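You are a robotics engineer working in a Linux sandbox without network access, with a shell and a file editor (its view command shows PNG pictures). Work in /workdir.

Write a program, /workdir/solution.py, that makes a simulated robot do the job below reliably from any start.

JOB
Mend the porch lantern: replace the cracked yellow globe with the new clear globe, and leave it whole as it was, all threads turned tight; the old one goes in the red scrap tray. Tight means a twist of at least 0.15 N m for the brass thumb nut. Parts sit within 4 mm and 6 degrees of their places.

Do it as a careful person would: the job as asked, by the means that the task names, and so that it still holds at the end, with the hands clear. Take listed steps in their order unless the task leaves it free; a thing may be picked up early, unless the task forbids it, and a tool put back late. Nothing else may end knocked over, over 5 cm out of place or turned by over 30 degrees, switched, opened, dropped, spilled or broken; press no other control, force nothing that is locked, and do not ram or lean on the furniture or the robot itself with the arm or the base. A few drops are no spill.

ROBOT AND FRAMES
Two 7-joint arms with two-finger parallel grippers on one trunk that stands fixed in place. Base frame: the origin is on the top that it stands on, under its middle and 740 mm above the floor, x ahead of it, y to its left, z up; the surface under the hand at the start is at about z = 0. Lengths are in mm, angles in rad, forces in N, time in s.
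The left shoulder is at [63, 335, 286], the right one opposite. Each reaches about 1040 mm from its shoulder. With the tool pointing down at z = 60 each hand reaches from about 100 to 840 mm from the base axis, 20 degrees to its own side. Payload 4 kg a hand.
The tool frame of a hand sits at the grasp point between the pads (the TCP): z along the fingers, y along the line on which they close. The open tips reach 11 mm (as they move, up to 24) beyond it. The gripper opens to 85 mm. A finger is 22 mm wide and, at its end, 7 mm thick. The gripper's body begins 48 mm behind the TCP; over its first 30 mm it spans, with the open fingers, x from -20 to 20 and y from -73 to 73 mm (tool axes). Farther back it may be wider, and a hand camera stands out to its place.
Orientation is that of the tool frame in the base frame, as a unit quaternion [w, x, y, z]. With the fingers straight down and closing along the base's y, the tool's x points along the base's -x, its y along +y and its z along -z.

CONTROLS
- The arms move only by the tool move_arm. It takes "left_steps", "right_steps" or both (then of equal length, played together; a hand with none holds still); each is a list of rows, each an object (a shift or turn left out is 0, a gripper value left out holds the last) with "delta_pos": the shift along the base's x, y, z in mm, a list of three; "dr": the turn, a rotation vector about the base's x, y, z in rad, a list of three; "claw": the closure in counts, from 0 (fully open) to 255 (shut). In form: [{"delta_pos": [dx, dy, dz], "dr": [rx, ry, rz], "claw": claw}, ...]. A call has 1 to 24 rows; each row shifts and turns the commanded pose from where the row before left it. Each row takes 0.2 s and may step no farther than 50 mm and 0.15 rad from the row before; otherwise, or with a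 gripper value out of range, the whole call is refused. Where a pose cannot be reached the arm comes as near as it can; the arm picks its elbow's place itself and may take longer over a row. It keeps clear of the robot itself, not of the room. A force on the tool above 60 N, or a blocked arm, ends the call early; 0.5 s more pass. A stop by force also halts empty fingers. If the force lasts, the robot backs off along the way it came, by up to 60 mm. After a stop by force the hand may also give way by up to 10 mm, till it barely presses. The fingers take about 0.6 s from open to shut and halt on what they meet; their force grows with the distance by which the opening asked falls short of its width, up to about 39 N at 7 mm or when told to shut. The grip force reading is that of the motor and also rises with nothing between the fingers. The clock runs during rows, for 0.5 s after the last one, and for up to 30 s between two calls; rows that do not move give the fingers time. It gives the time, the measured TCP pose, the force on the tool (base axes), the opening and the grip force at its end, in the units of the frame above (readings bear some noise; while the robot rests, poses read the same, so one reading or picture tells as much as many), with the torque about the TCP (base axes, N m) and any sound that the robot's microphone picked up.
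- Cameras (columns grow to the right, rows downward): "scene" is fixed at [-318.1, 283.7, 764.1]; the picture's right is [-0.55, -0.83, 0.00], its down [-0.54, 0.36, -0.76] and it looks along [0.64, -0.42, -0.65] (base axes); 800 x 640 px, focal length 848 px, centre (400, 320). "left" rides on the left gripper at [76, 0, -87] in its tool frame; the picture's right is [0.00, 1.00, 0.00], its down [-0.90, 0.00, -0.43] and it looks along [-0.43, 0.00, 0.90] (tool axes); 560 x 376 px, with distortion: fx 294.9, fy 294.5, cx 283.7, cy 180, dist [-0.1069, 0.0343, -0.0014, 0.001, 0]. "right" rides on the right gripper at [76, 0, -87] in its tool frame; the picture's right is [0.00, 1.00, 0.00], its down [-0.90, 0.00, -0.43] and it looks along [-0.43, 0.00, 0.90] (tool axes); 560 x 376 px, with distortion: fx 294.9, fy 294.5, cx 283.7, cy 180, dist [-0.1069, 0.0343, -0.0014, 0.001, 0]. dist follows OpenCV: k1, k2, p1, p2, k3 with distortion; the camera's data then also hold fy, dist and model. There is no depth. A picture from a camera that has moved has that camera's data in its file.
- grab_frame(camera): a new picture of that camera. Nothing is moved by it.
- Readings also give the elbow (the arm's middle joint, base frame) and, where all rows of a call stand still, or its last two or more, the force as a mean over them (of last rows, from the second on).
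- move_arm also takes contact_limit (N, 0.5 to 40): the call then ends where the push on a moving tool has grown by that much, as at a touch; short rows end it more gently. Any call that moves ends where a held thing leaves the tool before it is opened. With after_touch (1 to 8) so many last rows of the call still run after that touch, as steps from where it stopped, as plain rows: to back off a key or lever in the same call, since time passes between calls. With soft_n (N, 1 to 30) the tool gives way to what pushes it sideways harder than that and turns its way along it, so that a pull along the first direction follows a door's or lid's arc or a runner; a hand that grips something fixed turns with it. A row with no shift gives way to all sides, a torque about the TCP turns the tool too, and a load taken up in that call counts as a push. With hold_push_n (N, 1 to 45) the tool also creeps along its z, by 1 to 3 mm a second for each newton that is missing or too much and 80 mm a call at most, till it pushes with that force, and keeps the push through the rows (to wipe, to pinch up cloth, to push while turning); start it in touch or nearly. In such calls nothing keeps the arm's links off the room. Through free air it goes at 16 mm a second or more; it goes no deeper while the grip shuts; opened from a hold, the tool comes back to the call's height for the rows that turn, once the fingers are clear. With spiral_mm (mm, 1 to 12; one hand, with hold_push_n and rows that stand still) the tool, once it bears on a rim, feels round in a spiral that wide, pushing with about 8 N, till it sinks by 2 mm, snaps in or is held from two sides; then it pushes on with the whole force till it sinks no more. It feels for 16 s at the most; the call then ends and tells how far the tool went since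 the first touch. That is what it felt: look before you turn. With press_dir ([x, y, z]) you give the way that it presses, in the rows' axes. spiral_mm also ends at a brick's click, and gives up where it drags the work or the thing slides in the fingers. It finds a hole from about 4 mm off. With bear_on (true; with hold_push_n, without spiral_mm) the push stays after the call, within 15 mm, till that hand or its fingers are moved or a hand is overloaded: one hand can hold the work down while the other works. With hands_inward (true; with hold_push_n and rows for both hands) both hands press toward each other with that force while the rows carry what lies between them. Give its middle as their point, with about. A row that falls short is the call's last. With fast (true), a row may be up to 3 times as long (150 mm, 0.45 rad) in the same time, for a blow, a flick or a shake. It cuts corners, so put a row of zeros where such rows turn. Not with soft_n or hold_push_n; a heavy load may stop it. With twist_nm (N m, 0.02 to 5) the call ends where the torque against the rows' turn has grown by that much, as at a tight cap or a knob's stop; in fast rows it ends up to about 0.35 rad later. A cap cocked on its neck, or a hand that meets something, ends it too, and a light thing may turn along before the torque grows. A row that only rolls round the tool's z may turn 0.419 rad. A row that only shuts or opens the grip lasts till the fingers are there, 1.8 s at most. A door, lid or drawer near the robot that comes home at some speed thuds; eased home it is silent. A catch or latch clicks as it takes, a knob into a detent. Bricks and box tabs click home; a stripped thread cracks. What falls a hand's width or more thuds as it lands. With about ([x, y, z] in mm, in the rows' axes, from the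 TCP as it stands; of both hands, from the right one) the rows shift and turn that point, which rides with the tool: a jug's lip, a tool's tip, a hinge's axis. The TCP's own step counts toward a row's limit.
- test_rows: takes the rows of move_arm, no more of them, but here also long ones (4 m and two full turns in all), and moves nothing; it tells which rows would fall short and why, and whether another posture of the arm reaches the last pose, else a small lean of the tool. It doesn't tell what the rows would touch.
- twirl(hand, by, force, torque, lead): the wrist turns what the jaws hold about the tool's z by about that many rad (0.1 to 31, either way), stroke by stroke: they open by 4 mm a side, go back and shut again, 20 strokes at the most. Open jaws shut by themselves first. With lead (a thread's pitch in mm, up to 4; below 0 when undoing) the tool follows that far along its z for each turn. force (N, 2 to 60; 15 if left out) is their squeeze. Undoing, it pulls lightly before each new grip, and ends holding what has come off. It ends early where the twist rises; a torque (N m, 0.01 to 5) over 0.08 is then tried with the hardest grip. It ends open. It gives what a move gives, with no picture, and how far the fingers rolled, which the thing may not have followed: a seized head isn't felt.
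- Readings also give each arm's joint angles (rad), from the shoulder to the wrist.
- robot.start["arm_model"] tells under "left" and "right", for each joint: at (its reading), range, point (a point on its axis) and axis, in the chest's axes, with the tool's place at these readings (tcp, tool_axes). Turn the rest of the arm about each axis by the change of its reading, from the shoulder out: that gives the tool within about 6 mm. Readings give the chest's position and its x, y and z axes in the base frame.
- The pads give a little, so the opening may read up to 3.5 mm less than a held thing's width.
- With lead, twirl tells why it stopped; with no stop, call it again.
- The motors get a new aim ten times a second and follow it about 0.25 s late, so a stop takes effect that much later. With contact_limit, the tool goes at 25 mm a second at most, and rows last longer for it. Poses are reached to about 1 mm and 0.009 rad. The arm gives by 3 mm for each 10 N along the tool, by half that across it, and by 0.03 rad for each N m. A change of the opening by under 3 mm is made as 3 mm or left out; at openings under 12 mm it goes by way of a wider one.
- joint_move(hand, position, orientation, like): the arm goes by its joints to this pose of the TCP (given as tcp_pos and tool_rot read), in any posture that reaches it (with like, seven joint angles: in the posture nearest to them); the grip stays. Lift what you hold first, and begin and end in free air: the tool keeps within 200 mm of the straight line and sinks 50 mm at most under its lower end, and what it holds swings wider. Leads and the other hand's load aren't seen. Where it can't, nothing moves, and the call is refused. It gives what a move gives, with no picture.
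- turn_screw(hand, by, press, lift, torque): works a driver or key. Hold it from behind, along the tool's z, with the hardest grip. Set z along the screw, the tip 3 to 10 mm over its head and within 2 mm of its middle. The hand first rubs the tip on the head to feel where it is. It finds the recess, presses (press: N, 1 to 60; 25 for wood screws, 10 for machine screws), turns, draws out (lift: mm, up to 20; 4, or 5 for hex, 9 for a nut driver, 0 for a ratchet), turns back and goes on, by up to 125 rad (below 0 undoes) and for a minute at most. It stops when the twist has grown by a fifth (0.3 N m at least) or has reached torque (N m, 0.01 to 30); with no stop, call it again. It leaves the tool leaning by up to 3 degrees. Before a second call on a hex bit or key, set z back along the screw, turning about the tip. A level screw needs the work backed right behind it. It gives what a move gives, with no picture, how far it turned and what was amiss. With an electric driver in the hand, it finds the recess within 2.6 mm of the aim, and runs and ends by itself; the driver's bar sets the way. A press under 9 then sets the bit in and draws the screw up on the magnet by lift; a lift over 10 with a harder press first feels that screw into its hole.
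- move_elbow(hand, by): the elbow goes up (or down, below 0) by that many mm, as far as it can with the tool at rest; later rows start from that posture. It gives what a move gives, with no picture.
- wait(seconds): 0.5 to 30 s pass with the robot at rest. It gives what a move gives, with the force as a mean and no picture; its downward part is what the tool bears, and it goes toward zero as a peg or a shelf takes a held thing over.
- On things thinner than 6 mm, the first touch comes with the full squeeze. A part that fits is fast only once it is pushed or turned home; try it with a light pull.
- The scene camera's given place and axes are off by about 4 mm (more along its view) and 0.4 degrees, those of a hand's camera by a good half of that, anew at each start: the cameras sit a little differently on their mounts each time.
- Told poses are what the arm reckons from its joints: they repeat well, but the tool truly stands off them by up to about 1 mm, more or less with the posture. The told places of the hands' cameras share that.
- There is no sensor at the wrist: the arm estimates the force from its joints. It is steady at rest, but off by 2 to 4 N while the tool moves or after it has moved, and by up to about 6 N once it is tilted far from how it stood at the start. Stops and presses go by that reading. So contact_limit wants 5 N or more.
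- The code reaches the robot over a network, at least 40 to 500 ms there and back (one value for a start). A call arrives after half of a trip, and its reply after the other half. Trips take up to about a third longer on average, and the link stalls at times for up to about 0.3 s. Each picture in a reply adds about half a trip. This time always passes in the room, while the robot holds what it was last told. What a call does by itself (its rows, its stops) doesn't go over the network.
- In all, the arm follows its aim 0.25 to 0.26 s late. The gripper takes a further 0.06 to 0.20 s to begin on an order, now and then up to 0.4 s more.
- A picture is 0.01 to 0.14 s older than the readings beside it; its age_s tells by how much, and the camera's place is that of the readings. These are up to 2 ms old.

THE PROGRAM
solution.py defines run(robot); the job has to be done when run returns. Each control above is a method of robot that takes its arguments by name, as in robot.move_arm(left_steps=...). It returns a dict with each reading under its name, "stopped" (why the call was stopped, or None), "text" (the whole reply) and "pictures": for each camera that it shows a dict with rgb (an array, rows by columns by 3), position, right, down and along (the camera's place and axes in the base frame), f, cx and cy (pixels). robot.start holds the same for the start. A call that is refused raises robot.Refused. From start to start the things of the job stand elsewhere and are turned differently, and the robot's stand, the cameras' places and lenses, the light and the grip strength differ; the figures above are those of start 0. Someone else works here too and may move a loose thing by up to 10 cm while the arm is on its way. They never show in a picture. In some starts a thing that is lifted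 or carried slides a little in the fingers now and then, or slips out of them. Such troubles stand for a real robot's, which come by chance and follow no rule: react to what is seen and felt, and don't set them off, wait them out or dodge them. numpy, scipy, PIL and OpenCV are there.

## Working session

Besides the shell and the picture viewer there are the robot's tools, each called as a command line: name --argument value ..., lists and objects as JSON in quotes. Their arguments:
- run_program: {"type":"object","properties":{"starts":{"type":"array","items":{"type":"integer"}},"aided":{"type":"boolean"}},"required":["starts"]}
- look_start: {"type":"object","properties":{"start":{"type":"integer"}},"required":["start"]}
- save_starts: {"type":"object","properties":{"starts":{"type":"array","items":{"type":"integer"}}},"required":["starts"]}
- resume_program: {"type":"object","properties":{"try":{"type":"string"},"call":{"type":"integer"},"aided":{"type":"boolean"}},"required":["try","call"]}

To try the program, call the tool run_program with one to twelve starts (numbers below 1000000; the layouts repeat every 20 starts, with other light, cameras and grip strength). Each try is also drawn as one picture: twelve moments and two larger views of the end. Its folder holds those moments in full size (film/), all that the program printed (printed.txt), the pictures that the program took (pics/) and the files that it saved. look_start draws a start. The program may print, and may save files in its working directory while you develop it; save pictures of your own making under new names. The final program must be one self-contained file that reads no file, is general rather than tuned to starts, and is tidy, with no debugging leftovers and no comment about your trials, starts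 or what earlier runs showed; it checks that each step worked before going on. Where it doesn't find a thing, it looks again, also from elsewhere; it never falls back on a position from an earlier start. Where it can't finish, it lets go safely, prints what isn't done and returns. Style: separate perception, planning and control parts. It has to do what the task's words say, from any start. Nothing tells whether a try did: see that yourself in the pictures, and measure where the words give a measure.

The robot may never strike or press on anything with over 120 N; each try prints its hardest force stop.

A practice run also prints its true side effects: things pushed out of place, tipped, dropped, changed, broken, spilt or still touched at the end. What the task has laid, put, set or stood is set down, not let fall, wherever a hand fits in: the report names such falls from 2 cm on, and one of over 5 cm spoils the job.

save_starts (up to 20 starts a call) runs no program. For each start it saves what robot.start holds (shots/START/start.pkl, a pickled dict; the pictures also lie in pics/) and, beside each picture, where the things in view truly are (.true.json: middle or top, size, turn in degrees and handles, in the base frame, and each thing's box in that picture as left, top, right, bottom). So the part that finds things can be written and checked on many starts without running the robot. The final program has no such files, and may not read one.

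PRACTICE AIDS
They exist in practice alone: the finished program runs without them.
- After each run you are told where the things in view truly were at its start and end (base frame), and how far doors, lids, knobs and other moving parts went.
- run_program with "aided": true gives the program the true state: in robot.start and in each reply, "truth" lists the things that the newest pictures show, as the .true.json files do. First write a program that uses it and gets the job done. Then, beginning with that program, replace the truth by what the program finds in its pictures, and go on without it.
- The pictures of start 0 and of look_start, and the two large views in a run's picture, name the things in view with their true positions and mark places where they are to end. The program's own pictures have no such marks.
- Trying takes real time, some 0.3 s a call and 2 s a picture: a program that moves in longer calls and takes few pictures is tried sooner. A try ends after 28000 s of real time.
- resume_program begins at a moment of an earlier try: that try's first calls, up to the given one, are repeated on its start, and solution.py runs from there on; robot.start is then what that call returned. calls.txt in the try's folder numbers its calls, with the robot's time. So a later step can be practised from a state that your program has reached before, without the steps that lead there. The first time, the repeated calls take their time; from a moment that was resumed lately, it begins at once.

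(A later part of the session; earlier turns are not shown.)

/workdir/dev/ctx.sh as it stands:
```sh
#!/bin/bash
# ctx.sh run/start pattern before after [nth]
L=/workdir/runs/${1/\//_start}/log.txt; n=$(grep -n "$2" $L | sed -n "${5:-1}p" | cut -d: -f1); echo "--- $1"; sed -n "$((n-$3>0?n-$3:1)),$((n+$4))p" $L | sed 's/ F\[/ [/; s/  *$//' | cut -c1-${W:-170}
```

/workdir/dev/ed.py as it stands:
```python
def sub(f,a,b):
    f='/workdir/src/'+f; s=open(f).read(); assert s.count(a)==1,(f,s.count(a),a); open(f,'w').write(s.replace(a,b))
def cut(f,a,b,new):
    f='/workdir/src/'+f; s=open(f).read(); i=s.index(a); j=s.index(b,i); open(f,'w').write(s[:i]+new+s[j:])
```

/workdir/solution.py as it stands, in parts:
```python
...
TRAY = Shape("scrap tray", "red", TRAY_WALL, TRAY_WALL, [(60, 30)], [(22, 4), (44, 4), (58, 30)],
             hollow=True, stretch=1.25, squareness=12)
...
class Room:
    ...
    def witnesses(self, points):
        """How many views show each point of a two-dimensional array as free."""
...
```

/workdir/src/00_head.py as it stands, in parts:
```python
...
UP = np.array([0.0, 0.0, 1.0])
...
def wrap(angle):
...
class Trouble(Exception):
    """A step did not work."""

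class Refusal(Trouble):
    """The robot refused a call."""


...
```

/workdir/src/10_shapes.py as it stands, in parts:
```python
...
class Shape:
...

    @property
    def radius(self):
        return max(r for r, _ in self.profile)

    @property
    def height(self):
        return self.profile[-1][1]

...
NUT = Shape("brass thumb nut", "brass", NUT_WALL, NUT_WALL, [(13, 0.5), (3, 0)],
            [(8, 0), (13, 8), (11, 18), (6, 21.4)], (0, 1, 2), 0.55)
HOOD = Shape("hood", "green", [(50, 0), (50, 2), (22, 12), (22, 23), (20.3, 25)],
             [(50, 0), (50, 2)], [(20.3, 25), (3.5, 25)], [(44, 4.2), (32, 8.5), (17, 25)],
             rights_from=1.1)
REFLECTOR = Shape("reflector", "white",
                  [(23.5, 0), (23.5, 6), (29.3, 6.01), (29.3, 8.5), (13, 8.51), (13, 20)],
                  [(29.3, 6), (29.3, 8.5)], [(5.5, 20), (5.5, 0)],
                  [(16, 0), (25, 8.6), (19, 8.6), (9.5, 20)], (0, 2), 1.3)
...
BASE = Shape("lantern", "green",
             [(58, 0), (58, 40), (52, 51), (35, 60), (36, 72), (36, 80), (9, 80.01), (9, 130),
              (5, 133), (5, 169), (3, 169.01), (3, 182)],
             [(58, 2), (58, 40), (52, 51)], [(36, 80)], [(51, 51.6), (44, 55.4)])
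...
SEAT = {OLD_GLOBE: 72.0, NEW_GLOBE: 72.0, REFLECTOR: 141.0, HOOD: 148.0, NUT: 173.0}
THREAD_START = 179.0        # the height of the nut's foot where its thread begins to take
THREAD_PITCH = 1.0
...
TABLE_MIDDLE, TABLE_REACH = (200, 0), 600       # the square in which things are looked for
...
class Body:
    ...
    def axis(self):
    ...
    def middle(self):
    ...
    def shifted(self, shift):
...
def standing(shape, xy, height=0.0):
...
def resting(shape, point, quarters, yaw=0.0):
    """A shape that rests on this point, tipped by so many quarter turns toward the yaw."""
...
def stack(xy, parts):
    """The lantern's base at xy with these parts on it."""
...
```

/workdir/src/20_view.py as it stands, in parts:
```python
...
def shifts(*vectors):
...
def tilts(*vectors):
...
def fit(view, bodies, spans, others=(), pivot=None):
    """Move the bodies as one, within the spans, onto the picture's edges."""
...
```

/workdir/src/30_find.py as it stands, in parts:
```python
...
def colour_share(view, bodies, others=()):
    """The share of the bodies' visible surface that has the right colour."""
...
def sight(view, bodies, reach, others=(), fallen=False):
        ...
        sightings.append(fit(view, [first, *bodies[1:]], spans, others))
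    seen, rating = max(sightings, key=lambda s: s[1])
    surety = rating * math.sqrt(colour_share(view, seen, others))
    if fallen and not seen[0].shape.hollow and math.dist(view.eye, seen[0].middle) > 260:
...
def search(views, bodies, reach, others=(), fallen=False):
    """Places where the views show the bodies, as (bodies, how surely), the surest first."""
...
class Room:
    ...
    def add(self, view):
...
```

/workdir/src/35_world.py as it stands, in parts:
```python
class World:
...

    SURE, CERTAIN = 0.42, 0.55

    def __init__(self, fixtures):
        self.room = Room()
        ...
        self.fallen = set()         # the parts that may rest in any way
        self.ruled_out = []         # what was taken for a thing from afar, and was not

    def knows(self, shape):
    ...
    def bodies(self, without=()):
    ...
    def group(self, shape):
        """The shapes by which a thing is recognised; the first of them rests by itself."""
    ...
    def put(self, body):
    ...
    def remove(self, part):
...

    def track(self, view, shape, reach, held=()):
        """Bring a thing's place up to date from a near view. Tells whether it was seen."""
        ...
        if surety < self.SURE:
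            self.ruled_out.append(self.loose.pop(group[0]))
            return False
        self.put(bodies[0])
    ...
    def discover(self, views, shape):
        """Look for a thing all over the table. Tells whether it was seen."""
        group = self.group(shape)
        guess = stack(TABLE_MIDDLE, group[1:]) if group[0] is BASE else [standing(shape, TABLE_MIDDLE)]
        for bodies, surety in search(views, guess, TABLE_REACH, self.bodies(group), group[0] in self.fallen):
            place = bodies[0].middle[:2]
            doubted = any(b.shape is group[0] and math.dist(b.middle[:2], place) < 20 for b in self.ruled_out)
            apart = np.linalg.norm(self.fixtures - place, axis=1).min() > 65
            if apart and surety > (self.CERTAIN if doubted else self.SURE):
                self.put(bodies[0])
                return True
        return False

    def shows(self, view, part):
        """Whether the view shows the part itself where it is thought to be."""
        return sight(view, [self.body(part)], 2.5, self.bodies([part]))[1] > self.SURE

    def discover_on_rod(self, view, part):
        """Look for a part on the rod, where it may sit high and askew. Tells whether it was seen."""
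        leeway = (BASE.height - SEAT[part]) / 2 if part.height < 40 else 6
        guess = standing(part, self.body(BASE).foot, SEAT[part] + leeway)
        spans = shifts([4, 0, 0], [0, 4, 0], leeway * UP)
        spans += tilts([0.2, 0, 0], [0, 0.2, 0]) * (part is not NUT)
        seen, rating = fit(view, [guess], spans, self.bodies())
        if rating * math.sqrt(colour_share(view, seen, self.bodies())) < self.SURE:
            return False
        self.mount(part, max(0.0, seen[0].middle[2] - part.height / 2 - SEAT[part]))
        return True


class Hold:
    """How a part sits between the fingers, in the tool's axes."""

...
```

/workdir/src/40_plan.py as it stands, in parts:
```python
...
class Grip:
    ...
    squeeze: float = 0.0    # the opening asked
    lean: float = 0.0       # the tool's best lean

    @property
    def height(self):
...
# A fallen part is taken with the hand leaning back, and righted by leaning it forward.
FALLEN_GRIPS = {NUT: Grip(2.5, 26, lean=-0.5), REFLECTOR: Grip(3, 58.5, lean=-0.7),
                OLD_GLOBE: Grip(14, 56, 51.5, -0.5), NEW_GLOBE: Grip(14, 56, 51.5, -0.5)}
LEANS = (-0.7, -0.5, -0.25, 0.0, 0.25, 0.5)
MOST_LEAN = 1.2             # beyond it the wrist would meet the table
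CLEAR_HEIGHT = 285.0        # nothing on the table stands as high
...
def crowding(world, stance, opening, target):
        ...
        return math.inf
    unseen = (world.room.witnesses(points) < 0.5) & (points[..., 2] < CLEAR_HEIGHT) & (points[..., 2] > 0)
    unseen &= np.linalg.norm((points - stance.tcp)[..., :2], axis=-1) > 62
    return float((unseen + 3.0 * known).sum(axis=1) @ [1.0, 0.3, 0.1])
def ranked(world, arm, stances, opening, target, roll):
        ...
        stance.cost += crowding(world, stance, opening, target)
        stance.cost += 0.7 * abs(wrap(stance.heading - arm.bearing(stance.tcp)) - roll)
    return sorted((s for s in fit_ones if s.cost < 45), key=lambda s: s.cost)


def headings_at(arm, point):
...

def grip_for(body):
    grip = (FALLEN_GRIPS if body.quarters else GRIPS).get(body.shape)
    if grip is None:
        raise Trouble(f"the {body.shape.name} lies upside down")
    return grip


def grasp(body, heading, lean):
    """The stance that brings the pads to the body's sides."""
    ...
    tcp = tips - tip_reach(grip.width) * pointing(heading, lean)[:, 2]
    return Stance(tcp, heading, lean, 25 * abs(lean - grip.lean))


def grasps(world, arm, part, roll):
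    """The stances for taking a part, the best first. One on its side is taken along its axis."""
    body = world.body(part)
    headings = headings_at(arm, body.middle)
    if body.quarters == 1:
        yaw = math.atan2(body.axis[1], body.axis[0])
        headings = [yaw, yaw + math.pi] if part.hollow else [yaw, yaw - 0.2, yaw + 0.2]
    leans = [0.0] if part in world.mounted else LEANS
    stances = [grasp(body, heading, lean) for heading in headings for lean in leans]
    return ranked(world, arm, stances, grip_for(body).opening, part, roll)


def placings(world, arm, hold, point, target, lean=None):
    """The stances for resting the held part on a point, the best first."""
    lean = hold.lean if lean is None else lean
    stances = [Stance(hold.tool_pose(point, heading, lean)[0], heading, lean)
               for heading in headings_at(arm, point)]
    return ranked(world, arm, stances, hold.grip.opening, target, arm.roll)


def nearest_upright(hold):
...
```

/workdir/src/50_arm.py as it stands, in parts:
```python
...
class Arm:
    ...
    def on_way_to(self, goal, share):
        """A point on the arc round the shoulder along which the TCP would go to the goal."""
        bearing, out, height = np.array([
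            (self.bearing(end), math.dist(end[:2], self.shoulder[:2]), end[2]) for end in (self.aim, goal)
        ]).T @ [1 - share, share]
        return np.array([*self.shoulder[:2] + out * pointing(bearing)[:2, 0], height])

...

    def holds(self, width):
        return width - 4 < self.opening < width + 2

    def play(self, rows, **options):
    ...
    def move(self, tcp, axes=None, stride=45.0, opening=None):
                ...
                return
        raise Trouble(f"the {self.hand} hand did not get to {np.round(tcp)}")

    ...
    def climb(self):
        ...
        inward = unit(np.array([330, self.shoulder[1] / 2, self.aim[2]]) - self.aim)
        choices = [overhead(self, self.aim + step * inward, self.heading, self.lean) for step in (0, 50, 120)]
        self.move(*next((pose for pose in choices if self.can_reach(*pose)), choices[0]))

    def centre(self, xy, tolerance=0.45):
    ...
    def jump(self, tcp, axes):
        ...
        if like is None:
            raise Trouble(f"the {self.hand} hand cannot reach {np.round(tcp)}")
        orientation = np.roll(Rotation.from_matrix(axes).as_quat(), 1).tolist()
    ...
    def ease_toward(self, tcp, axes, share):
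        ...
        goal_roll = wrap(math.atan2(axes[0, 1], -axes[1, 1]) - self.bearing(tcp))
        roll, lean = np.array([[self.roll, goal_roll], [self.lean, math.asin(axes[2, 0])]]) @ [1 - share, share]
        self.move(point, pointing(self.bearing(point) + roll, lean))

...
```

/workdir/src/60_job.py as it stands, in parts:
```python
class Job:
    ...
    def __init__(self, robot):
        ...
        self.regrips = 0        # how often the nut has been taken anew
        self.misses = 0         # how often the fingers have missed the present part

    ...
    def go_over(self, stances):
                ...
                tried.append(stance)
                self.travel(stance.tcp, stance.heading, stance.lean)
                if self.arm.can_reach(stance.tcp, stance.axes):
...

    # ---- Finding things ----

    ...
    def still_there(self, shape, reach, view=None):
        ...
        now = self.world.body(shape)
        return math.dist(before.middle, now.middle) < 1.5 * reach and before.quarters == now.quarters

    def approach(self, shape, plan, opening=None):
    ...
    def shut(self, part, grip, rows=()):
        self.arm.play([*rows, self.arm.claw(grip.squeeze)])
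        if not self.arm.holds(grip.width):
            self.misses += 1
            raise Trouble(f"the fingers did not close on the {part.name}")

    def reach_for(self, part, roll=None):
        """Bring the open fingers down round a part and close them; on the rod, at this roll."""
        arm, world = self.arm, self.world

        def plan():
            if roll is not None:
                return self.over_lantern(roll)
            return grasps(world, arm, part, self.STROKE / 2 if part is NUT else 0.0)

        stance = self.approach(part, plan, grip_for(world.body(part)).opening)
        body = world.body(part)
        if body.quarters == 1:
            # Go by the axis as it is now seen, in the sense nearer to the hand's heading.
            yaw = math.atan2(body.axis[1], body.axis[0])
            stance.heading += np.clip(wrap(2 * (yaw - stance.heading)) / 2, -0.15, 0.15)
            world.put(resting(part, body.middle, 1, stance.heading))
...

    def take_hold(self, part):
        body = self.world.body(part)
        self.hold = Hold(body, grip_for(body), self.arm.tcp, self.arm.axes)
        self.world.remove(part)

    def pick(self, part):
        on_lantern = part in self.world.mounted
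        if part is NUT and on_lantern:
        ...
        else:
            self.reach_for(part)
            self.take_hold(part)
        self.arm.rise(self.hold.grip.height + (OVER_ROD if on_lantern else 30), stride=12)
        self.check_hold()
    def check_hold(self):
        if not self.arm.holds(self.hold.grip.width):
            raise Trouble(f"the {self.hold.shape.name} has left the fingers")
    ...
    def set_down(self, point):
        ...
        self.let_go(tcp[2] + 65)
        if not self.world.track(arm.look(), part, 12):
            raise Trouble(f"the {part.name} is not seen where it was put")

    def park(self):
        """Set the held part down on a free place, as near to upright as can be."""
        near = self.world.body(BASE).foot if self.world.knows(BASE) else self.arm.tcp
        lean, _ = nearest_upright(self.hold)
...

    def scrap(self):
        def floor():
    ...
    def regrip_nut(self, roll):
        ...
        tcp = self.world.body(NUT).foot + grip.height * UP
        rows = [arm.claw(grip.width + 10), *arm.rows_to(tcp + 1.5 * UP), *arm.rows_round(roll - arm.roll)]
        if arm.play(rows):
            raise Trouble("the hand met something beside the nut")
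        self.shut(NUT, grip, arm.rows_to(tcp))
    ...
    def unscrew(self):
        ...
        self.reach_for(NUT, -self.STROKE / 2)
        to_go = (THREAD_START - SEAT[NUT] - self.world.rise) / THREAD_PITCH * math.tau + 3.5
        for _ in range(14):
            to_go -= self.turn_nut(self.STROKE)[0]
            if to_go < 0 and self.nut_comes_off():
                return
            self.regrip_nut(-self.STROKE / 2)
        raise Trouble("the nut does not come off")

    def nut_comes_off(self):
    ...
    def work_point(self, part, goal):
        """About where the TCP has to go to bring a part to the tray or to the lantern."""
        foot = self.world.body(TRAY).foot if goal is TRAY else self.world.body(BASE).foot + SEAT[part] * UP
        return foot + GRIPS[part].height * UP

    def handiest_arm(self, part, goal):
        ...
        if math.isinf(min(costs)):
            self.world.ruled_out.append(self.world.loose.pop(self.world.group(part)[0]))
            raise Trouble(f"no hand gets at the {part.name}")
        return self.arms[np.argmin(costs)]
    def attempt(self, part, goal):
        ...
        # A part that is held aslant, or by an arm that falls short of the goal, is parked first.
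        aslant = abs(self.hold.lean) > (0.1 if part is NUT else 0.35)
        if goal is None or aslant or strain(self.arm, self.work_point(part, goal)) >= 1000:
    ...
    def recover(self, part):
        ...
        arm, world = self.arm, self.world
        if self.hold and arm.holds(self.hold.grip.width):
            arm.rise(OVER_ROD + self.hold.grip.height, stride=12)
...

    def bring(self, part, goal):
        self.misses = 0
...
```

```bash
cd /workdir && W=190 dev/ctx.sh 011/6 ONROD 14 62
```

```text
--- 011/6
#40 168s lm [331.9,42.7,205.4] h2.77 [-1,0,-0] T0.02 o25.5/42 q-1.7,1.7 e511
#41 177s lm [332.3,42.8,205.9] h1.89 [-3,2,13] T-0.03 o25.5/42 q-0.3,-2.8 e684 ho=12.0
#42 184s lm [332.7,43.1,206.3] h2.77 [-0,1,1] T0.06 o36.8/0 q-1.8,1.7 e494
#43 185s lm [332.2,42.6,206.4] h2.77 [2,-2,0] T0.05 o25.5/42 q-1.8,1.7 e495
#44 194s lm [332.5,42.4,206.2] h1.88 [-2,2,10] T0.03 o25.5/42 q-0.3,-2.8 e683 ho=12.0
  HOLD [0.5,-0.0,27.2] lean -0.00
#45 196s lm [331.8,43.3,213.6] h1.88 [-0,1,-0] T-0.08 o25.5/41 q-0.3,-2.8 e685
#46 Pl base[331,40,91]/-113/0 hood[332,43,161]/-113/0 nut[332,44,197]/-175/0 old[332,43,110]/-113/0
#47 198s lm [331.7,43.1,226.7] h1.88 [1,0,-1] T-0.20 o25.5/42 q-0.3,-2.8 e686
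#49 201s lm [332.0,43.3,355.6] h1.88 [0,1,0] T-0.02 o0.0/34 q-0.3,-2.8 e697  heard: thud; r3 the held thing left the tool
!! Trying again: the left hand was stopped (stopped in row 3 (left hand): the held thing left the tool; the commanded pose is now the measured one).
#50 202s lm [331.9,43.2,355.2] h1.88 [1,1,0] T-0.01 o46.4/0 q-0.3,-2.8 e698
#51 204s lm [332.6,43.3,265.4] h1.88 [-0,1,1] T0.15 o46.4/0 q-0.3,-2.8 e691
#52 Pl hood[332,42,161]/-113/0 nut[332,43,190]/-168/0
  ONROD brass thumb nut True 0.0 0.78
#54 206s lm [331.8,43.2,355.8] h1.88 [1,1,0] T0.01 o46.4/0 q-0.3,-2.8 e697
#55 223s lj [332.3,43.1,354.6] h2.78 [-1,1,0] T-0.03 o46.4/0 q-0.1,2.7 e698
#56 Pl
  see lantern [331.8,42.6,0.0] 0.55
  STANCE [331.8,42.6,250.0] h-3.51 l0.00 c0.0
#58 226s lm [331.4,42.6,250.1] h2.77 [0,-0,-0] T0.01 o46.4/0 q-0.1,2.7 e692
#59 Pl
  see lantern [332.3,42.2,0.0] 0.57
#60 228s lm [332.1,42.2,226.0] h2.77 [-1,2,1] T0.05 o46.4/0 q-0.0,2.7 e689
#61 230s lm [332.2,41.8,201.3] h2.77 [-0,1,1] T0.18 o46.4/0 q-0.0,2.7 e685 co=6.0
#62 232s lm [332.3,42.2,201.5] h2.77 [1,3,1] T0.12 o26.1/41 q-0.0,2.7 e685
#63 241s lm [332.3,40.5,196.9] h1.87 [-2,2,11] T-0.33 o25.5/42 q1.1,-2.2 e658 ho=12.0
#64 247s lm [332.2,43.2,201.3] h2.77 [1,1,0] T0.03 o36.5/0 q-1.6,1.7 e533
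#65 249s lm [331.7,41.3,201.6] h2.77 [-1,-3,0] T-0.04 o25.2/42 q-1.6,1.7 e533
#66 258s lm [333.1,42.2,196.9] h1.87 [1,2,10] T-0.35 o25.5/42 q-0.2,-2.8 e682 ho=12.0
#67 264s lm [332.4,43.0,202.6] h2.77 [-0,-1,0] T-0.03 o36.5/0 q-1.8,1.6 e485
#68 266s lm [331.8,41.9,201.5] h2.77 [-0,-3,1] T0.03 o25.2/42 q-1.8,1.6 e486
#69 275s lm [333.7,42.4,196.9] h1.87 [-0,2,12] T-0.47 o25.5/42 q-0.3,-2.8 e682 ho=12.0
#70 281s lm [331.4,43.2,202.7] h2.77 [0,0,1] T-0.01 o36.5/0 q-1.7,1.7 e514
#71 283s lm [331.2,42.6,202.6] h2.77 [-1,-2,1] T-0.03 o25.5/42 q-1.7,1.7 e516
#72 292s lm [334.3,42.4,196.9] h1.87 [2,2,14] T-0.35 o25.2/41 q-0.2,-2.8 e681 ho=12.0
#73 298s lm [330.6,43.1,202.8] h2.77 [-0,1,0] T-0.02 o36.5/0 q-1.7,1.7 e517
#74 300s lm [331.9,43.6,203.9] h2.77 [0,3,2] T-0.07 o25.5/42 q-1.7,1.7 e518
#75 309s lm [333.4,41.4,197.1] h1.88 [1,2,12] T-0.31 o25.5/42 q-0.2,-2.8 e682 ho=12.0
#76 315s lm [331.3,42.3,204.4] h2.77 [1,0,1] T0.03 o36.0/0 q-1.6,1.7 e536
#77 317s lm [331.4,42.7,204.5] h2.77 [0,1,0] T-0.08 o25.5/42 q-1.6,1.7 e535
#78 326s lm [333.3,41.8,196.9] h1.88 [1,3,11] T-0.28 o25.5/42 q-0.2,-2.8 e683 ho=12.0
#79 332s lm [331.7,43.1,205.2] h2.77 [0,1,-0] T0.02 o36.0/0 q-1.7,1.7 e514
#80 334s lm [331.5,43.2,205.3] h2.77 [1,4,0] T0.01 o25.5/42 q-1.7,1.7 e515
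#81 342s lm [331.4,40.8,196.7] h1.88 [0,2,12] T-0.21 o25.5/42 q-0.2,-2.8 e681 ho=12.0
#82 349s lm [331.1,43.6,206.7] h2.76 [1,1,-1] T0.09 o36.5/0 q-1.6,1.8 e534
#83 350s lm [331.2,41.3,206.6] h2.77 [-1,-2,-2] T0.03 o26.1/42 q-1.6,1.7 e535
#84 359s lm [331.2,41.7,196.8] h1.87 [-2,2,11] T-0.32 o25.5/42 q-0.2,-2.8 e683 ho=12.0
  HOLD [0.1,-0.0,17.8] lean -0.00
#85 361s lm [331.5,42.9,204.2] h1.88 [1,1,1] T-0.07 o25.5/42 q-0.2,-2.8 e685
#86 Pl base[331,39,91]/-89/0 hood[330,42,161]/100/0 nut[331,42,197]/-142/0 old[331,42,110]/-89/0
#87 363s lm [331.5,42.6,227.7] h1.88 [0,1,0] T-0.12 o25.5/42 q-0.2,-2.8 e688
#89 366s lm [331.4,42.7,355.2] h1.88 [-1,1,-0] T-0.07 o25.5/42 q-0.2,-2.7 e698
#90 370s lj [331.9,442.5,355.5] h2.89 [-0,1,0] T-0.05 o25.5/42 q0.0,-2.5 e706
  STANCE [332.4,442.1,17.3] h2.89 l-0.00 c1.3
#92 Pl nut[333,442,348]/-84/0
  FOLLOW False [0.1,-0.0,17.8] tilt -0 [0.71, 0.49]
#93 373s lm [332.4,442.5,42.0] h2.89 [0,0,1] T0.08 o25.5/42 q0.0,-2.5 e653
#94 375s lm [332.8,442.3,23.9] h2.89 [1,1,2] T0.15 o25.5/42 q0.0,-2.5 e640 co=6.0 r3 TOUCH
#95 377s lm [332.7,442.3,23.9] h2.89 [0,1,2] T0.08 o25.5/42 q0.0,-2.5 e640 co=6.0 r2 TOUCH
#96 378s lm [332.7,442.3,23.8] h2.89 [0,1,2] T0.09 o46.4/0 q0.0,-2.5 e640
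#97 380s lm [332.1,442.1,36.6] h2.89 [0,1,1] T-0.10 o46.4/0 q0.0,-2.5 e648
#98 381s lm [332.1,442.3,82.2] h2.89 [0,1,0] T-0.18 o46.4/0 q0.0,-2.5 e675
#99 Pl nut[333,442,11]/-84/0
  see brass thumb nut [333.3,441.4,-0.5] 0.75
== DONE brass thumb nut None real 1733
#101 386s lm [332.0,441.8,355.6] h2.89 [0,1,0] T-0.02 o46.4/0 q0.1,-2.5 e706
#102 402s lj [332.2,42.7,354.8] h2.98 [1,0,-0] T0.04 o46.4/0 q-0.0,2.5 e698
#103 Pl
  see lantern [330.3,41.5,0.0] 0.60
  STANCE [330.3,41.5,183.0] h-3.32 l0.00 c2.6
#105 405s lm [330.1,42.1,249.8] h2.97 [-0,0,0] T0.11 o64.4/0 q-0.0,2.5 e692
#106 Pl
  see lantern [331.5,41.2,0.0] 0.66
#107 407s lm [330.7,41.5,213.7] h2.97 [-0,1,2] T0.07 o64.4/0 q0.0,2.5 e687
#108 410s lm [331.3,41.3,182.7] h2.97 [0,1,1] T0.03 o64.4/0 q-0.0,2.5 e681 co=6.0
#109 412s lm [331.4,41.2,183.0] h2.97 [0,1,2] T0.04 o43.2/42 q0.0,2.5 e681
```

```bash
cd /workdir && cat > /tmp/e.py <<'EOF'
exec(open('/workdir/dev/ed.py').read())
sub('00_head.py','''class Refusal(Trouble):''','''class OutOfReach(Trouble):
    """An arm does not get to a pose."""


class Refusal(Trouble):''')
sub('30_find.py','''    seen, rating = max(sightings, key=lambda s: s[1])
''','''    # The reflector looks much the same either way up, and it mostly lands upright.
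    bias = 0.02 * (bodies[0].shape is REFLECTOR)
    seen, rating = max(sightings, key=lambda s: s[1] - bias * s[0][0].quarters)
''')
# world
sub('35_world.py','''    SURE, CERTAIN = 0.42, 0.55
''','''    SURE, CERTAIN = 0.42, 0.55
    DOUBT = 0.13                    # what a place loses each time that it proves empty
''')
sub('35_world.py','''        self.ruled_out = []         # what was taken for a thing from afar, and was not
''','''        self.ruled_out = []         # what was taken for a thing, and was not
''')
sub('35_world.py','''    def track(self, view''','''    def rule_out(self, shape):
        """Note that a thing is not where it was thought to be."""
        if shape in self.loose:
            self.ruled_out.append(self.loose[shape])
        self.remove(shape)

    def track(self, view''')
sub('35_world.py','''            self.ruled_out.append(self.loose.pop(group[0]))
''','''            self.rule_out(group[0])
''')
cut('35_world.py','''        guess = stack(TABLE_MIDDLE''','''    def shows(''','''        guess = stack(TABLE_MIDDLE, group[1:]) if group[0] is BASE else [standing(shape, TABLE_MIDDLE)]
        found = search(views, guess, TABLE_REACH, self.bodies(group), group[0] in self.fallen)
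        best, least = None, self.SURE
        for (body, *_), surety in found:
            place = body.middle[:2]
            surety -= self.DOUBT * sum(math.dist(wrong.middle[:2], place) < 20
                                       for wrong in self.ruled_out if wrong.shape is body.shape)
            if surety > least and np.linalg.norm(self.fixtures - place, axis=1).min() > 65:
                best, least = body, surety
        if best:
            self.put(best)

''')
sub('35_world.py','"""Look for a thing all over the table. Tells whether it was seen."""','"""Look for a thing all over the table."""')
cut('35_world.py','''    def discover_on_rod''','''class Hold:''','''    def discover_on_rod(self, view, part):
        """Look for a part that has dropped on the rod, where it may sit high and askew."""
        if part is NUT:
            height, spans = THREAD_START, shifts(2 * UP)
        else:
            leeway = 6 if part.hollow else (BASE.height - SEAT[part]) / 2
            height, spans = SEAT[part] + leeway, shifts(leeway * UP) + tilts([0.2, 0, 0], [0, 0.2, 0])
        guess = standing(part, self.body(BASE).foot, height)
        seen, rating = fit(view, [guess], spans + shifts([4, 0, 0], [0, 4, 0]), self.bodies())
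        if rating * math.sqrt(colour_share(view, seen, self.bodies())) > self.SURE:
            height = height if part is NUT else seen[0].middle[2] - part.height / 2
            self.mount(part, max(0.0, height - SEAT[part]))


''')
# plan
sub('40_plan.py','''    lean: float = 0.0       # the tool's best lean
''','''    lean: float = 0.0       # the tool's best lean
    slack: float = 3.0      # how far the opening may be off while the part is held
''')
sub('40_plan.py','''Grip(2.5, 26, lean=-0.5), REF''','''Grip(2.5, 26, lean=-0.5, slack=7), REF''')
sub('40_plan.py','''        stance.cost += 0.7 * abs(wrap(stance.heading - arm.bearing(stance.tcp)) - roll)
''','''        stance.cost += 0.7 * abs(wrap(stance.heading - arm.bearing(stance.tcp)) - roll)
        wrist = stance.tcp - arm.wrist * stance.axes[:, 2]
        stance.cost += max(0, arm.shoulder[0] + 30 - wrist[0]) / 10
''')
cut('40_plan.py','''def grip_for(body):''','''def grasp(body''','''def grip_for(body):
    return (FALLEN_GRIPS if body.quarters else GRIPS)[body.shape]


''')
cut('40_plan.py','''def grasps(world''','''def placings(''','''def grasps(world, arm, part, roll):
    """The stances for taking a part, the best first.

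    One on its side is taken along its axis. The nut may also be taken askew, to move it elsewhere.
    """
    body = world.body(part)
    choices = [(heading, 0) for heading in headings_at(arm, body.middle)]
    if body.quarters == 1 and part.hollow:
        choices = [(body.yaw, 0), (body.yaw + math.pi, 0)]
    elif body.quarters == 1:
        choices = [(body.yaw + k * 0.2, abs(k) if abs(k) < 2 else 22) for k in range(-15, 16)]
    stances = [grasp(body, heading, lean, cost) for heading, cost in choices
               for lean in ([0.0] if part in world.mounted else LEANS)]
    return ranked(world, arm, stances, grip_for(body).opening, part, roll)


''')
sub('40_plan.py','def grasp(body, heading, lean):','def grasp(body, heading, lean, cost=0.0):')
sub('40_plan.py','Stance(tcp, heading, lean, 25 * abs(lean - grip.lean))','Stance(tcp, heading, lean, cost + 25 * abs(lean - grip.lean))')
sub('10_shapes.py','''    @property
    def bottom(self):''','''    @property
    def yaw(self):
        """The way in which its axis points when it lies on its side."""
        return math.atan2(self.axis[1], self.axis[0])

    @property
    def bottom(self):''')
# arm
sub('50_arm.py','''    def holds(self, width):
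        return width - 4 < self.opening < width + 2
''','''    def holds(self, grip):
        """Whether the opening fits the part; the pads give by about a millimetre."""
        return abs(self.opening + 1 - grip.width) < grip.slack
''')
sub('50_arm.py','raise Trouble(f"the {self.hand} hand did not get to','raise OutOfReach(f"the {self.hand} hand did not get to')
sub('50_arm.py','raise Trouble(f"the {self.hand} hand cannot reach','raise OutOfReach(f"the {self.hand} hand cannot reach')
# job
cut('60_job.py','''                self.travel(stance.tcp, stance.heading, stance.lean)''','''    # ---- Finding things''','''                with contextlib.suppress(OutOfReach):
                    self.travel(stance.tcp, stance.heading, stance.lean)
                    if self.arm.can_reach(stance.tcp, stance.axes):
                        return stance
        raise OutOfReach(f"the {self.arm.hand} hand has no room there")

''')
sub('60_job.py','''        return math.dist(before.middle, now.middle) < 1.5 * reach and before.quarters == now.quarters
''','''        alike = before.axis @ now.axis
        return (math.dist(before.middle, now.middle) < 1.5 * reach
                and (abs(alike) if shape.hollow else alike) > 0.95)
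''')
sub('60_job.py','''        if not self.arm.holds(grip.width):
            self.misses += 1
            raise''','''        self.misses = 0 if self.arm.holds(grip) else self.misses + 1
        if self.misses:
            raise''')
sub('60_job.py','# how often the fingers have missed the present part','# how often in a row the fingers have missed')
cut('60_job.py','''        if body.quarters == 1:
            # Go by''','''    def take_hold(''','''        if body.quarters == 1:
            # Go by the axis as it is now seen; the pads then turn it along the hand's heading.
            stance.heading += np.clip(wrap(2 * (body.yaw - stance.heading)) / 2, -0.15, 0.15)
            world.put(resting(part, body.middle, 1, stance.heading))
        stance, grip = grasp(body, stance.heading, stance.lean), grip_for(body)
        top = max(body.middle[2] * 2 - body.bottom, BASE.height * (part in world.mounted))
        arm.move(np.array([*stance.tcp[:2], top + 32]), stance.axes, opening=grip.opening)
        if arm.lower(stance.tcp[2]) and (early := arm.tcp[2] - stance.tcp[2]) > 2.5:
            # A fallen hood may lean on something, and is then taken where the tips meet it.
            if part is not HOOD or part not in world.fallen or early > 20:
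                raise Trouble(f"the fingers met something beside the {part.name}")
            arm.rise(arm.tcp[2] + 4)
        arm.centre(stance.tcp[:2], 0.8)
        self.shut(part, grip)

''')
sub('60_job.py','''        body = self.world.body(part)
        self.hold = Hold(body, grip_for(body), self.arm.tcp, self.arm.axes)
''','''        body = self.world.body(part)
        grip = grip_for(body)
        if part is HOOD:
            body = body.shifted((self.arm.tcp[2] - grip.height - body.foot[2]) * UP)
        self.hold = Hold(body, grip, self.arm.tcp, self.arm.axes)
''')
sub('60_job.py','if not self.arm.holds(self.hold.grip.width):','if not self.arm.holds(self.hold.grip):')
sub('60_job.py','''        if not self.world.track(arm.look(), part, 12):
''','''        if abs(lean) > ASLANT:
            self.world.fallen.add(part)
        elif not self.world.track(arm.look(), part, 12):
''')
sub('40_plan.py','''MOST_LEAN = 1.2 ''','''ASLANT = 0.35               # from this lean on, the camera does not see what is set down
MOST_LEAN = 1.2 ''')
cut('60_job.py','''        near = self.world.body(BASE).foot if''','''    def scrap(''','''        arm, world = self.arm, self.world
        lean, _ = nearest_upright(self.hold)
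        by_lantern = world.knows(BASE) and abs(lean) < ASLANT
        near = world.body(BASE).foot if by_lantern else arm.shoulder + [340, 0, 0]
        for spot in free_spots(world, arm, near):
            stances = placings(world, arm, self.hold, spot, self.hold.shape, lean)
            if stances and stances[0].cost < 8:
                with contextlib.suppress(OutOfReach):
                    self.go_over(stances)
                    return self.set_down(spot)
        raise Trouble("there is no free place on the table")

''')
cut('60_job.py','''        to_go = (THREAD_START''','''            self.regrip_nut(-self.STROKE / 2)
        raise Trouble("the nut does not come off")''','''        to_go = (THREAD_START - SEAT[NUT] - self.world.rise) / THREAD_PITCH * math.tau
        if to_go < 1 and self.nut_comes_off():
            return
        for _ in range(14):
            to_go -= self.turn_nut(self.STROKE)[0]
            if to_go < -3.5 and self.nut_comes_off():
                return
''')
sub('60_job.py','''            self.world.ruled_out.append(self.world.loose.pop(self.world.group(part)[0]))
''','''            self.world.rule_out(self.world.group(part)[0])
''')
sub('60_job.py','(0.1 if part is NUT else 0.35)','(0.1 if part is NUT else ASLANT)')
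cut('60_job.py','''        if self.hold and arm.holds(self.hold.grip.width):''','''    def bring(''','''        if self.hold and arm.holds(self.hold.grip):
            arm.rise(OVER_ROD + self.hold.grip.height, stride=12)
            self.park()
            return
        lost, self.hold = self.hold, None
        at_rod = world.knows(BASE) and math.dist(arm.tcp[:2], world.body(BASE).foot[:2]) < 60
        world.fallen.add(part)
        arm.set_opening(max(arm.opening, GRIPS[part].opening))
        arm.rise(min(arm.tcp[2] + 40, CLEAR_HEIGHT), stride=12)
        arm.climb()
        if self.misses > 1:
            self.misses = 0
            world.rule_out(part)
            return
        if at_rod and part in world.mounted and part is not NUT:
            world.remove(part)
        if world.knows(BASE) and not world.knows(part) and (at_rod or not lost):
            self.travel(world.body(BASE).foot, arm.bearing(world.body(BASE).foot))
            arm.move(world.body(BASE).foot + (LANTERN_HOVER + 15) * UP)
            world.discover_on_rod(arm.look(), part)

''')
EOF
python3 /tmp/e.py; python3 dev/chk.py
```

```text
unused local marks along
unused local move fit
unused local count paint_points
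unused local point poses
unused local view share
unused local colour share
unused local shift search
unused local without bodies
unused local finger hand_points
unused local heading overhead
unused local lean overhead
unused local tcp overhead
unused local outward overhead
unused local claw move
unused local inward climb
unused local cost handiest_arm
long 745 106 unseen = (world.room.witnesses(points) < 0.5) & (p
long 934 106 (self.bearing(end), math.dist(end[:2], self.should
long 1022 110 choices = [overhead(self, self.aim + step * inward
long 1074 112 roll, lean = np.array([[self.roll, goal_roll], [se
long 1420 106 rows = [arm.claw(grip.width + 10), *arm.rows_to(tc
long 1492 107 foot = self.world.body(TRAY).foot if goal is TRAY 
1602 lines
```

```bash
cd /workdir && cat > /tmp/e.py <<'EOF'
exec(open('/workdir/dev/ed.py').read())
cut('60_job.py','''        if arm.lower(stance.tcp[2]) and (early''','''        self.world.remove(part)

    def pick''','''        higher = 0.0
        if arm.lower(stance.tcp[2]) and (early := arm.tcp[2] - stance.tcp[2]) > 2.5:
            # A part with a brim may have fallen on something; it is taken where the tips meet it.
            if part not in world.fallen & {HOOD, REFLECTOR} or early > 28:
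                raise Trouble(f"the fingers met something beside the {part.name}")
            arm.rise(arm.tcp[2] + 6)
            higher = early + 6
        arm.centre(stance.tcp[:2], 0.8)
        self.shut(part, grip)
        return higher

    def take_hold(self, part, higher=0.0):
        body = self.world.body(part).shifted(higher * UP)
        self.hold = Hold(body, grip_for(body), self.arm.tcp, self.arm.axes)
''')
sub('60_job.py','''        """Bring the open fingers down round a part and close them; on the rod, at this roll."""
''','''        """Bring the open fingers down round a part and close them; on the rod, at this roll.

        Tells how much higher than thought the part is.
        """
''')
sub('60_job.py','''            self.reach_for(part)
            self.take_hold(part)
''','''            self.take_hold(part, self.reach_for(part))
''')
sub('60_job.py','''            if stances and stances[0].cost < 8:
                with contextlib.suppress(OutOfReach):
                    self.go_over(stances)
                    return self.set_down(spot)
''','''            try:
                self.go_over(stance for stance in stances if stance.cost < 8)
            except OutOfReach:
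                continue
            return self.set_down(spot)
''')
sub('60_job.py','''        arm, world = self.arm, self.world
        if self.hold and arm.holds''','''        arm, world = self.arm or self.arms[0], self.world
        self.use(arm)
        world.fallen.add(part)
        if self.hold and arm.holds''')
sub('60_job.py','''< 60
        world.fallen.add(part)
''','''< 60
''')
sub('40_plan.py','''    unseen = (world.room.witnesses(points) < 0.5) & (points[..., 2] < CLEAR_HEIGHT) & (points[..., 2] > 0)
''','''    heights = points[..., 2]
    unseen = (world.room.witnesses(points) < 0.5) & (heights > 0) & (heights < CLEAR_HEIGHT)
''')
cut('50_arm.py','''        bearing, out, height = np.array([''','''        return np.array([*self.shoulder[:2] + out''','''        ends = [(self.bearing(p), math.dist(p[:2], self.shoulder[:2]), p[2]) for p in (self.aim, goal)]
        bearing, out, height = np.array([1 - share, share]) @ ends
''')
sub('50_arm.py','''        choices = [overhead(self, self.aim + step * inward, self.heading, self.lean) for step in (0, 50, 120)]
''','''        choices = [overhead(self, self.aim + step * inward, self.heading, self.lean)
                   for step in (0, 50, 120)]
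''')
sub('50_arm.py','''        roll, lean = np.array([[self.roll, goal_roll], [self.lean, math.asin(axes[2, 0])]]) @ [1 - share, share]
''','''        ends = [(self.roll, self.lean), (goal_roll, math.asin(axes[2, 0]))]
        roll, lean = np.array([1 - share, share]) @ ends
''')
sub('60_job.py','''        rows = [arm.claw(grip.width + 10), *arm.rows_to(tcp + 1.5 * UP), *arm.rows_round(roll - arm.roll)]
        if arm.play(rows):
''','''        rows = arm.rows_to(tcp + 1.5 * UP) + arm.rows_round(roll - arm.roll)
        if arm.play([arm.claw(grip.width + 10), *rows]):
''')
sub('60_job.py','''        foot = self.world.body(TRAY).foot if goal is TRAY else self.world.body(BASE).foot + SEAT[part] * UP
        return foot + GRIPS[part].height * UP
''','''        height = GRIPS[part].height + (0 if goal is TRAY else SEAT[part])
        return self.world.body(goal or BASE).foot + height * UP
''')
EOF
python3 /tmp/e.py; python3 dev/chk.py | grep -v "unused local"; sed -i 's/^_wrap(World,.discover_on_rod.*/_wrap(World,"discover_on_rod",lambda s,r,v,p:LOG("  ONROD",p.name,p in s.mounted,round(s.rise,1),_fits[-1]))/' dev/log.py; cat src/*.py dev/log.py > solution.py; python3 -c "
import os;os.chdir('/tmp');exec(open('/workdir/solution.py').read())"; python3 dev/t6.py 2>&1 | tail -25
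```

```text
1608 lines
20 hood eNone [0.65, 0.25, 0.2] | crap eNone [0.7] | lobe eNone [0.78, 0.48, 0.46] 10.3s
21 hood eNone [0.64, 0.19, 0.18] | crap eNone [0.73] | lobe eNone [0.74, 0.53, 0.47] 12.9s
22 hood eNone [0.64, 0.2, 0.19] | crap eNone [0.73] | lobe eNone [0.77, 0.4, 0.34] 12.9s
23 hood eNone [0.61, 0.25, 0.12] | crap eNone [0.73] | lobe eNone [0.74, 0.49, 0.4] 10.3s
24 hood eNone [0.63, 0.21, 0.2] | crap eNone [0.73] | lobe eNone [0.76, 0.51, 0.5] 8.1s
25 hood eNone [0.64, 0.25, 0.2] | crap eNone [0.75] | lobe eNone [0.77, 0.44, 0.4] 9.5s
26 hood eNone [0.62, 0.22, 0.2] | crap eNone [0.76] | lobe eNone [0.77, 0.5, 0.44] 11.2s
27 hood eNone [0.62, 0.27, 0.21] | crap eNone [0.75] | lobe eNone [0.76, 0.5, 0.41] 12.3s
28 hood eNone [0.52, 0.26, 0.19] | crap eNone [0.76] | lobe eNone [0.76, 0.46, 0.43] 12.7s
29 hood eNone [0.64, 0.21, 0.21] | crap eNone [0.75] | lobe eNone [0.78, 0.54, 0.38] 11.4s
30 hood eNone [0.64, 0.2, 0.18] | crap eNone [0.76] | lobe eNone [0.78, 0.52, 0.46] 11.0s
31 hood eNone [0.64, 0.18, 0.17] | crap eNone [0.73] | lobe eNone [0.79, 0.43, 0.37] 10.2s
32 hood eNone [0.63, 0.22, 0.22] | crap eNone [0.78] | lobe eNone [0.79, 0.45, 0.44] 10.8s
33 hood eNone [0.65, 0.24, 0.17] | crap eNone [0.77] | lobe eNone [0.79, 0.51, 0.5] 11.8s
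34 hood eNone [0.64, 0.2, 0.16] | crap eNone [0.75] | lobe eNone [0.66, 0.51, 0.44] 11.1s
35 hood eNone [0.65, 0.24, 0.2] | crap eNone [0.76] | lobe eNone [0.77, 0.55, 0.5] 11.9s
36 hood eNone [0.66, 0.21, 0.16] | crap eNone [0.73] | lobe eNone [0.79, 0.46, 0.45] 12.5s
37 hood eNone [0.64, 0.18, 0.13] | crap eNone [0.76] | lobe eNone [0.65, 0.45, 0.44] 10.0s
38 hood eNone [0.63, 0.17, 0.17] | crap eNone [0.76] | lobe eNone [0.77, 0.45, 0.42] 13.0s
39 hood eNone [0.62, 0.22, 0.22] | crap eNone [0.76] | lobe eNone [0.79, 0.52, 0.49] 14.4s
```

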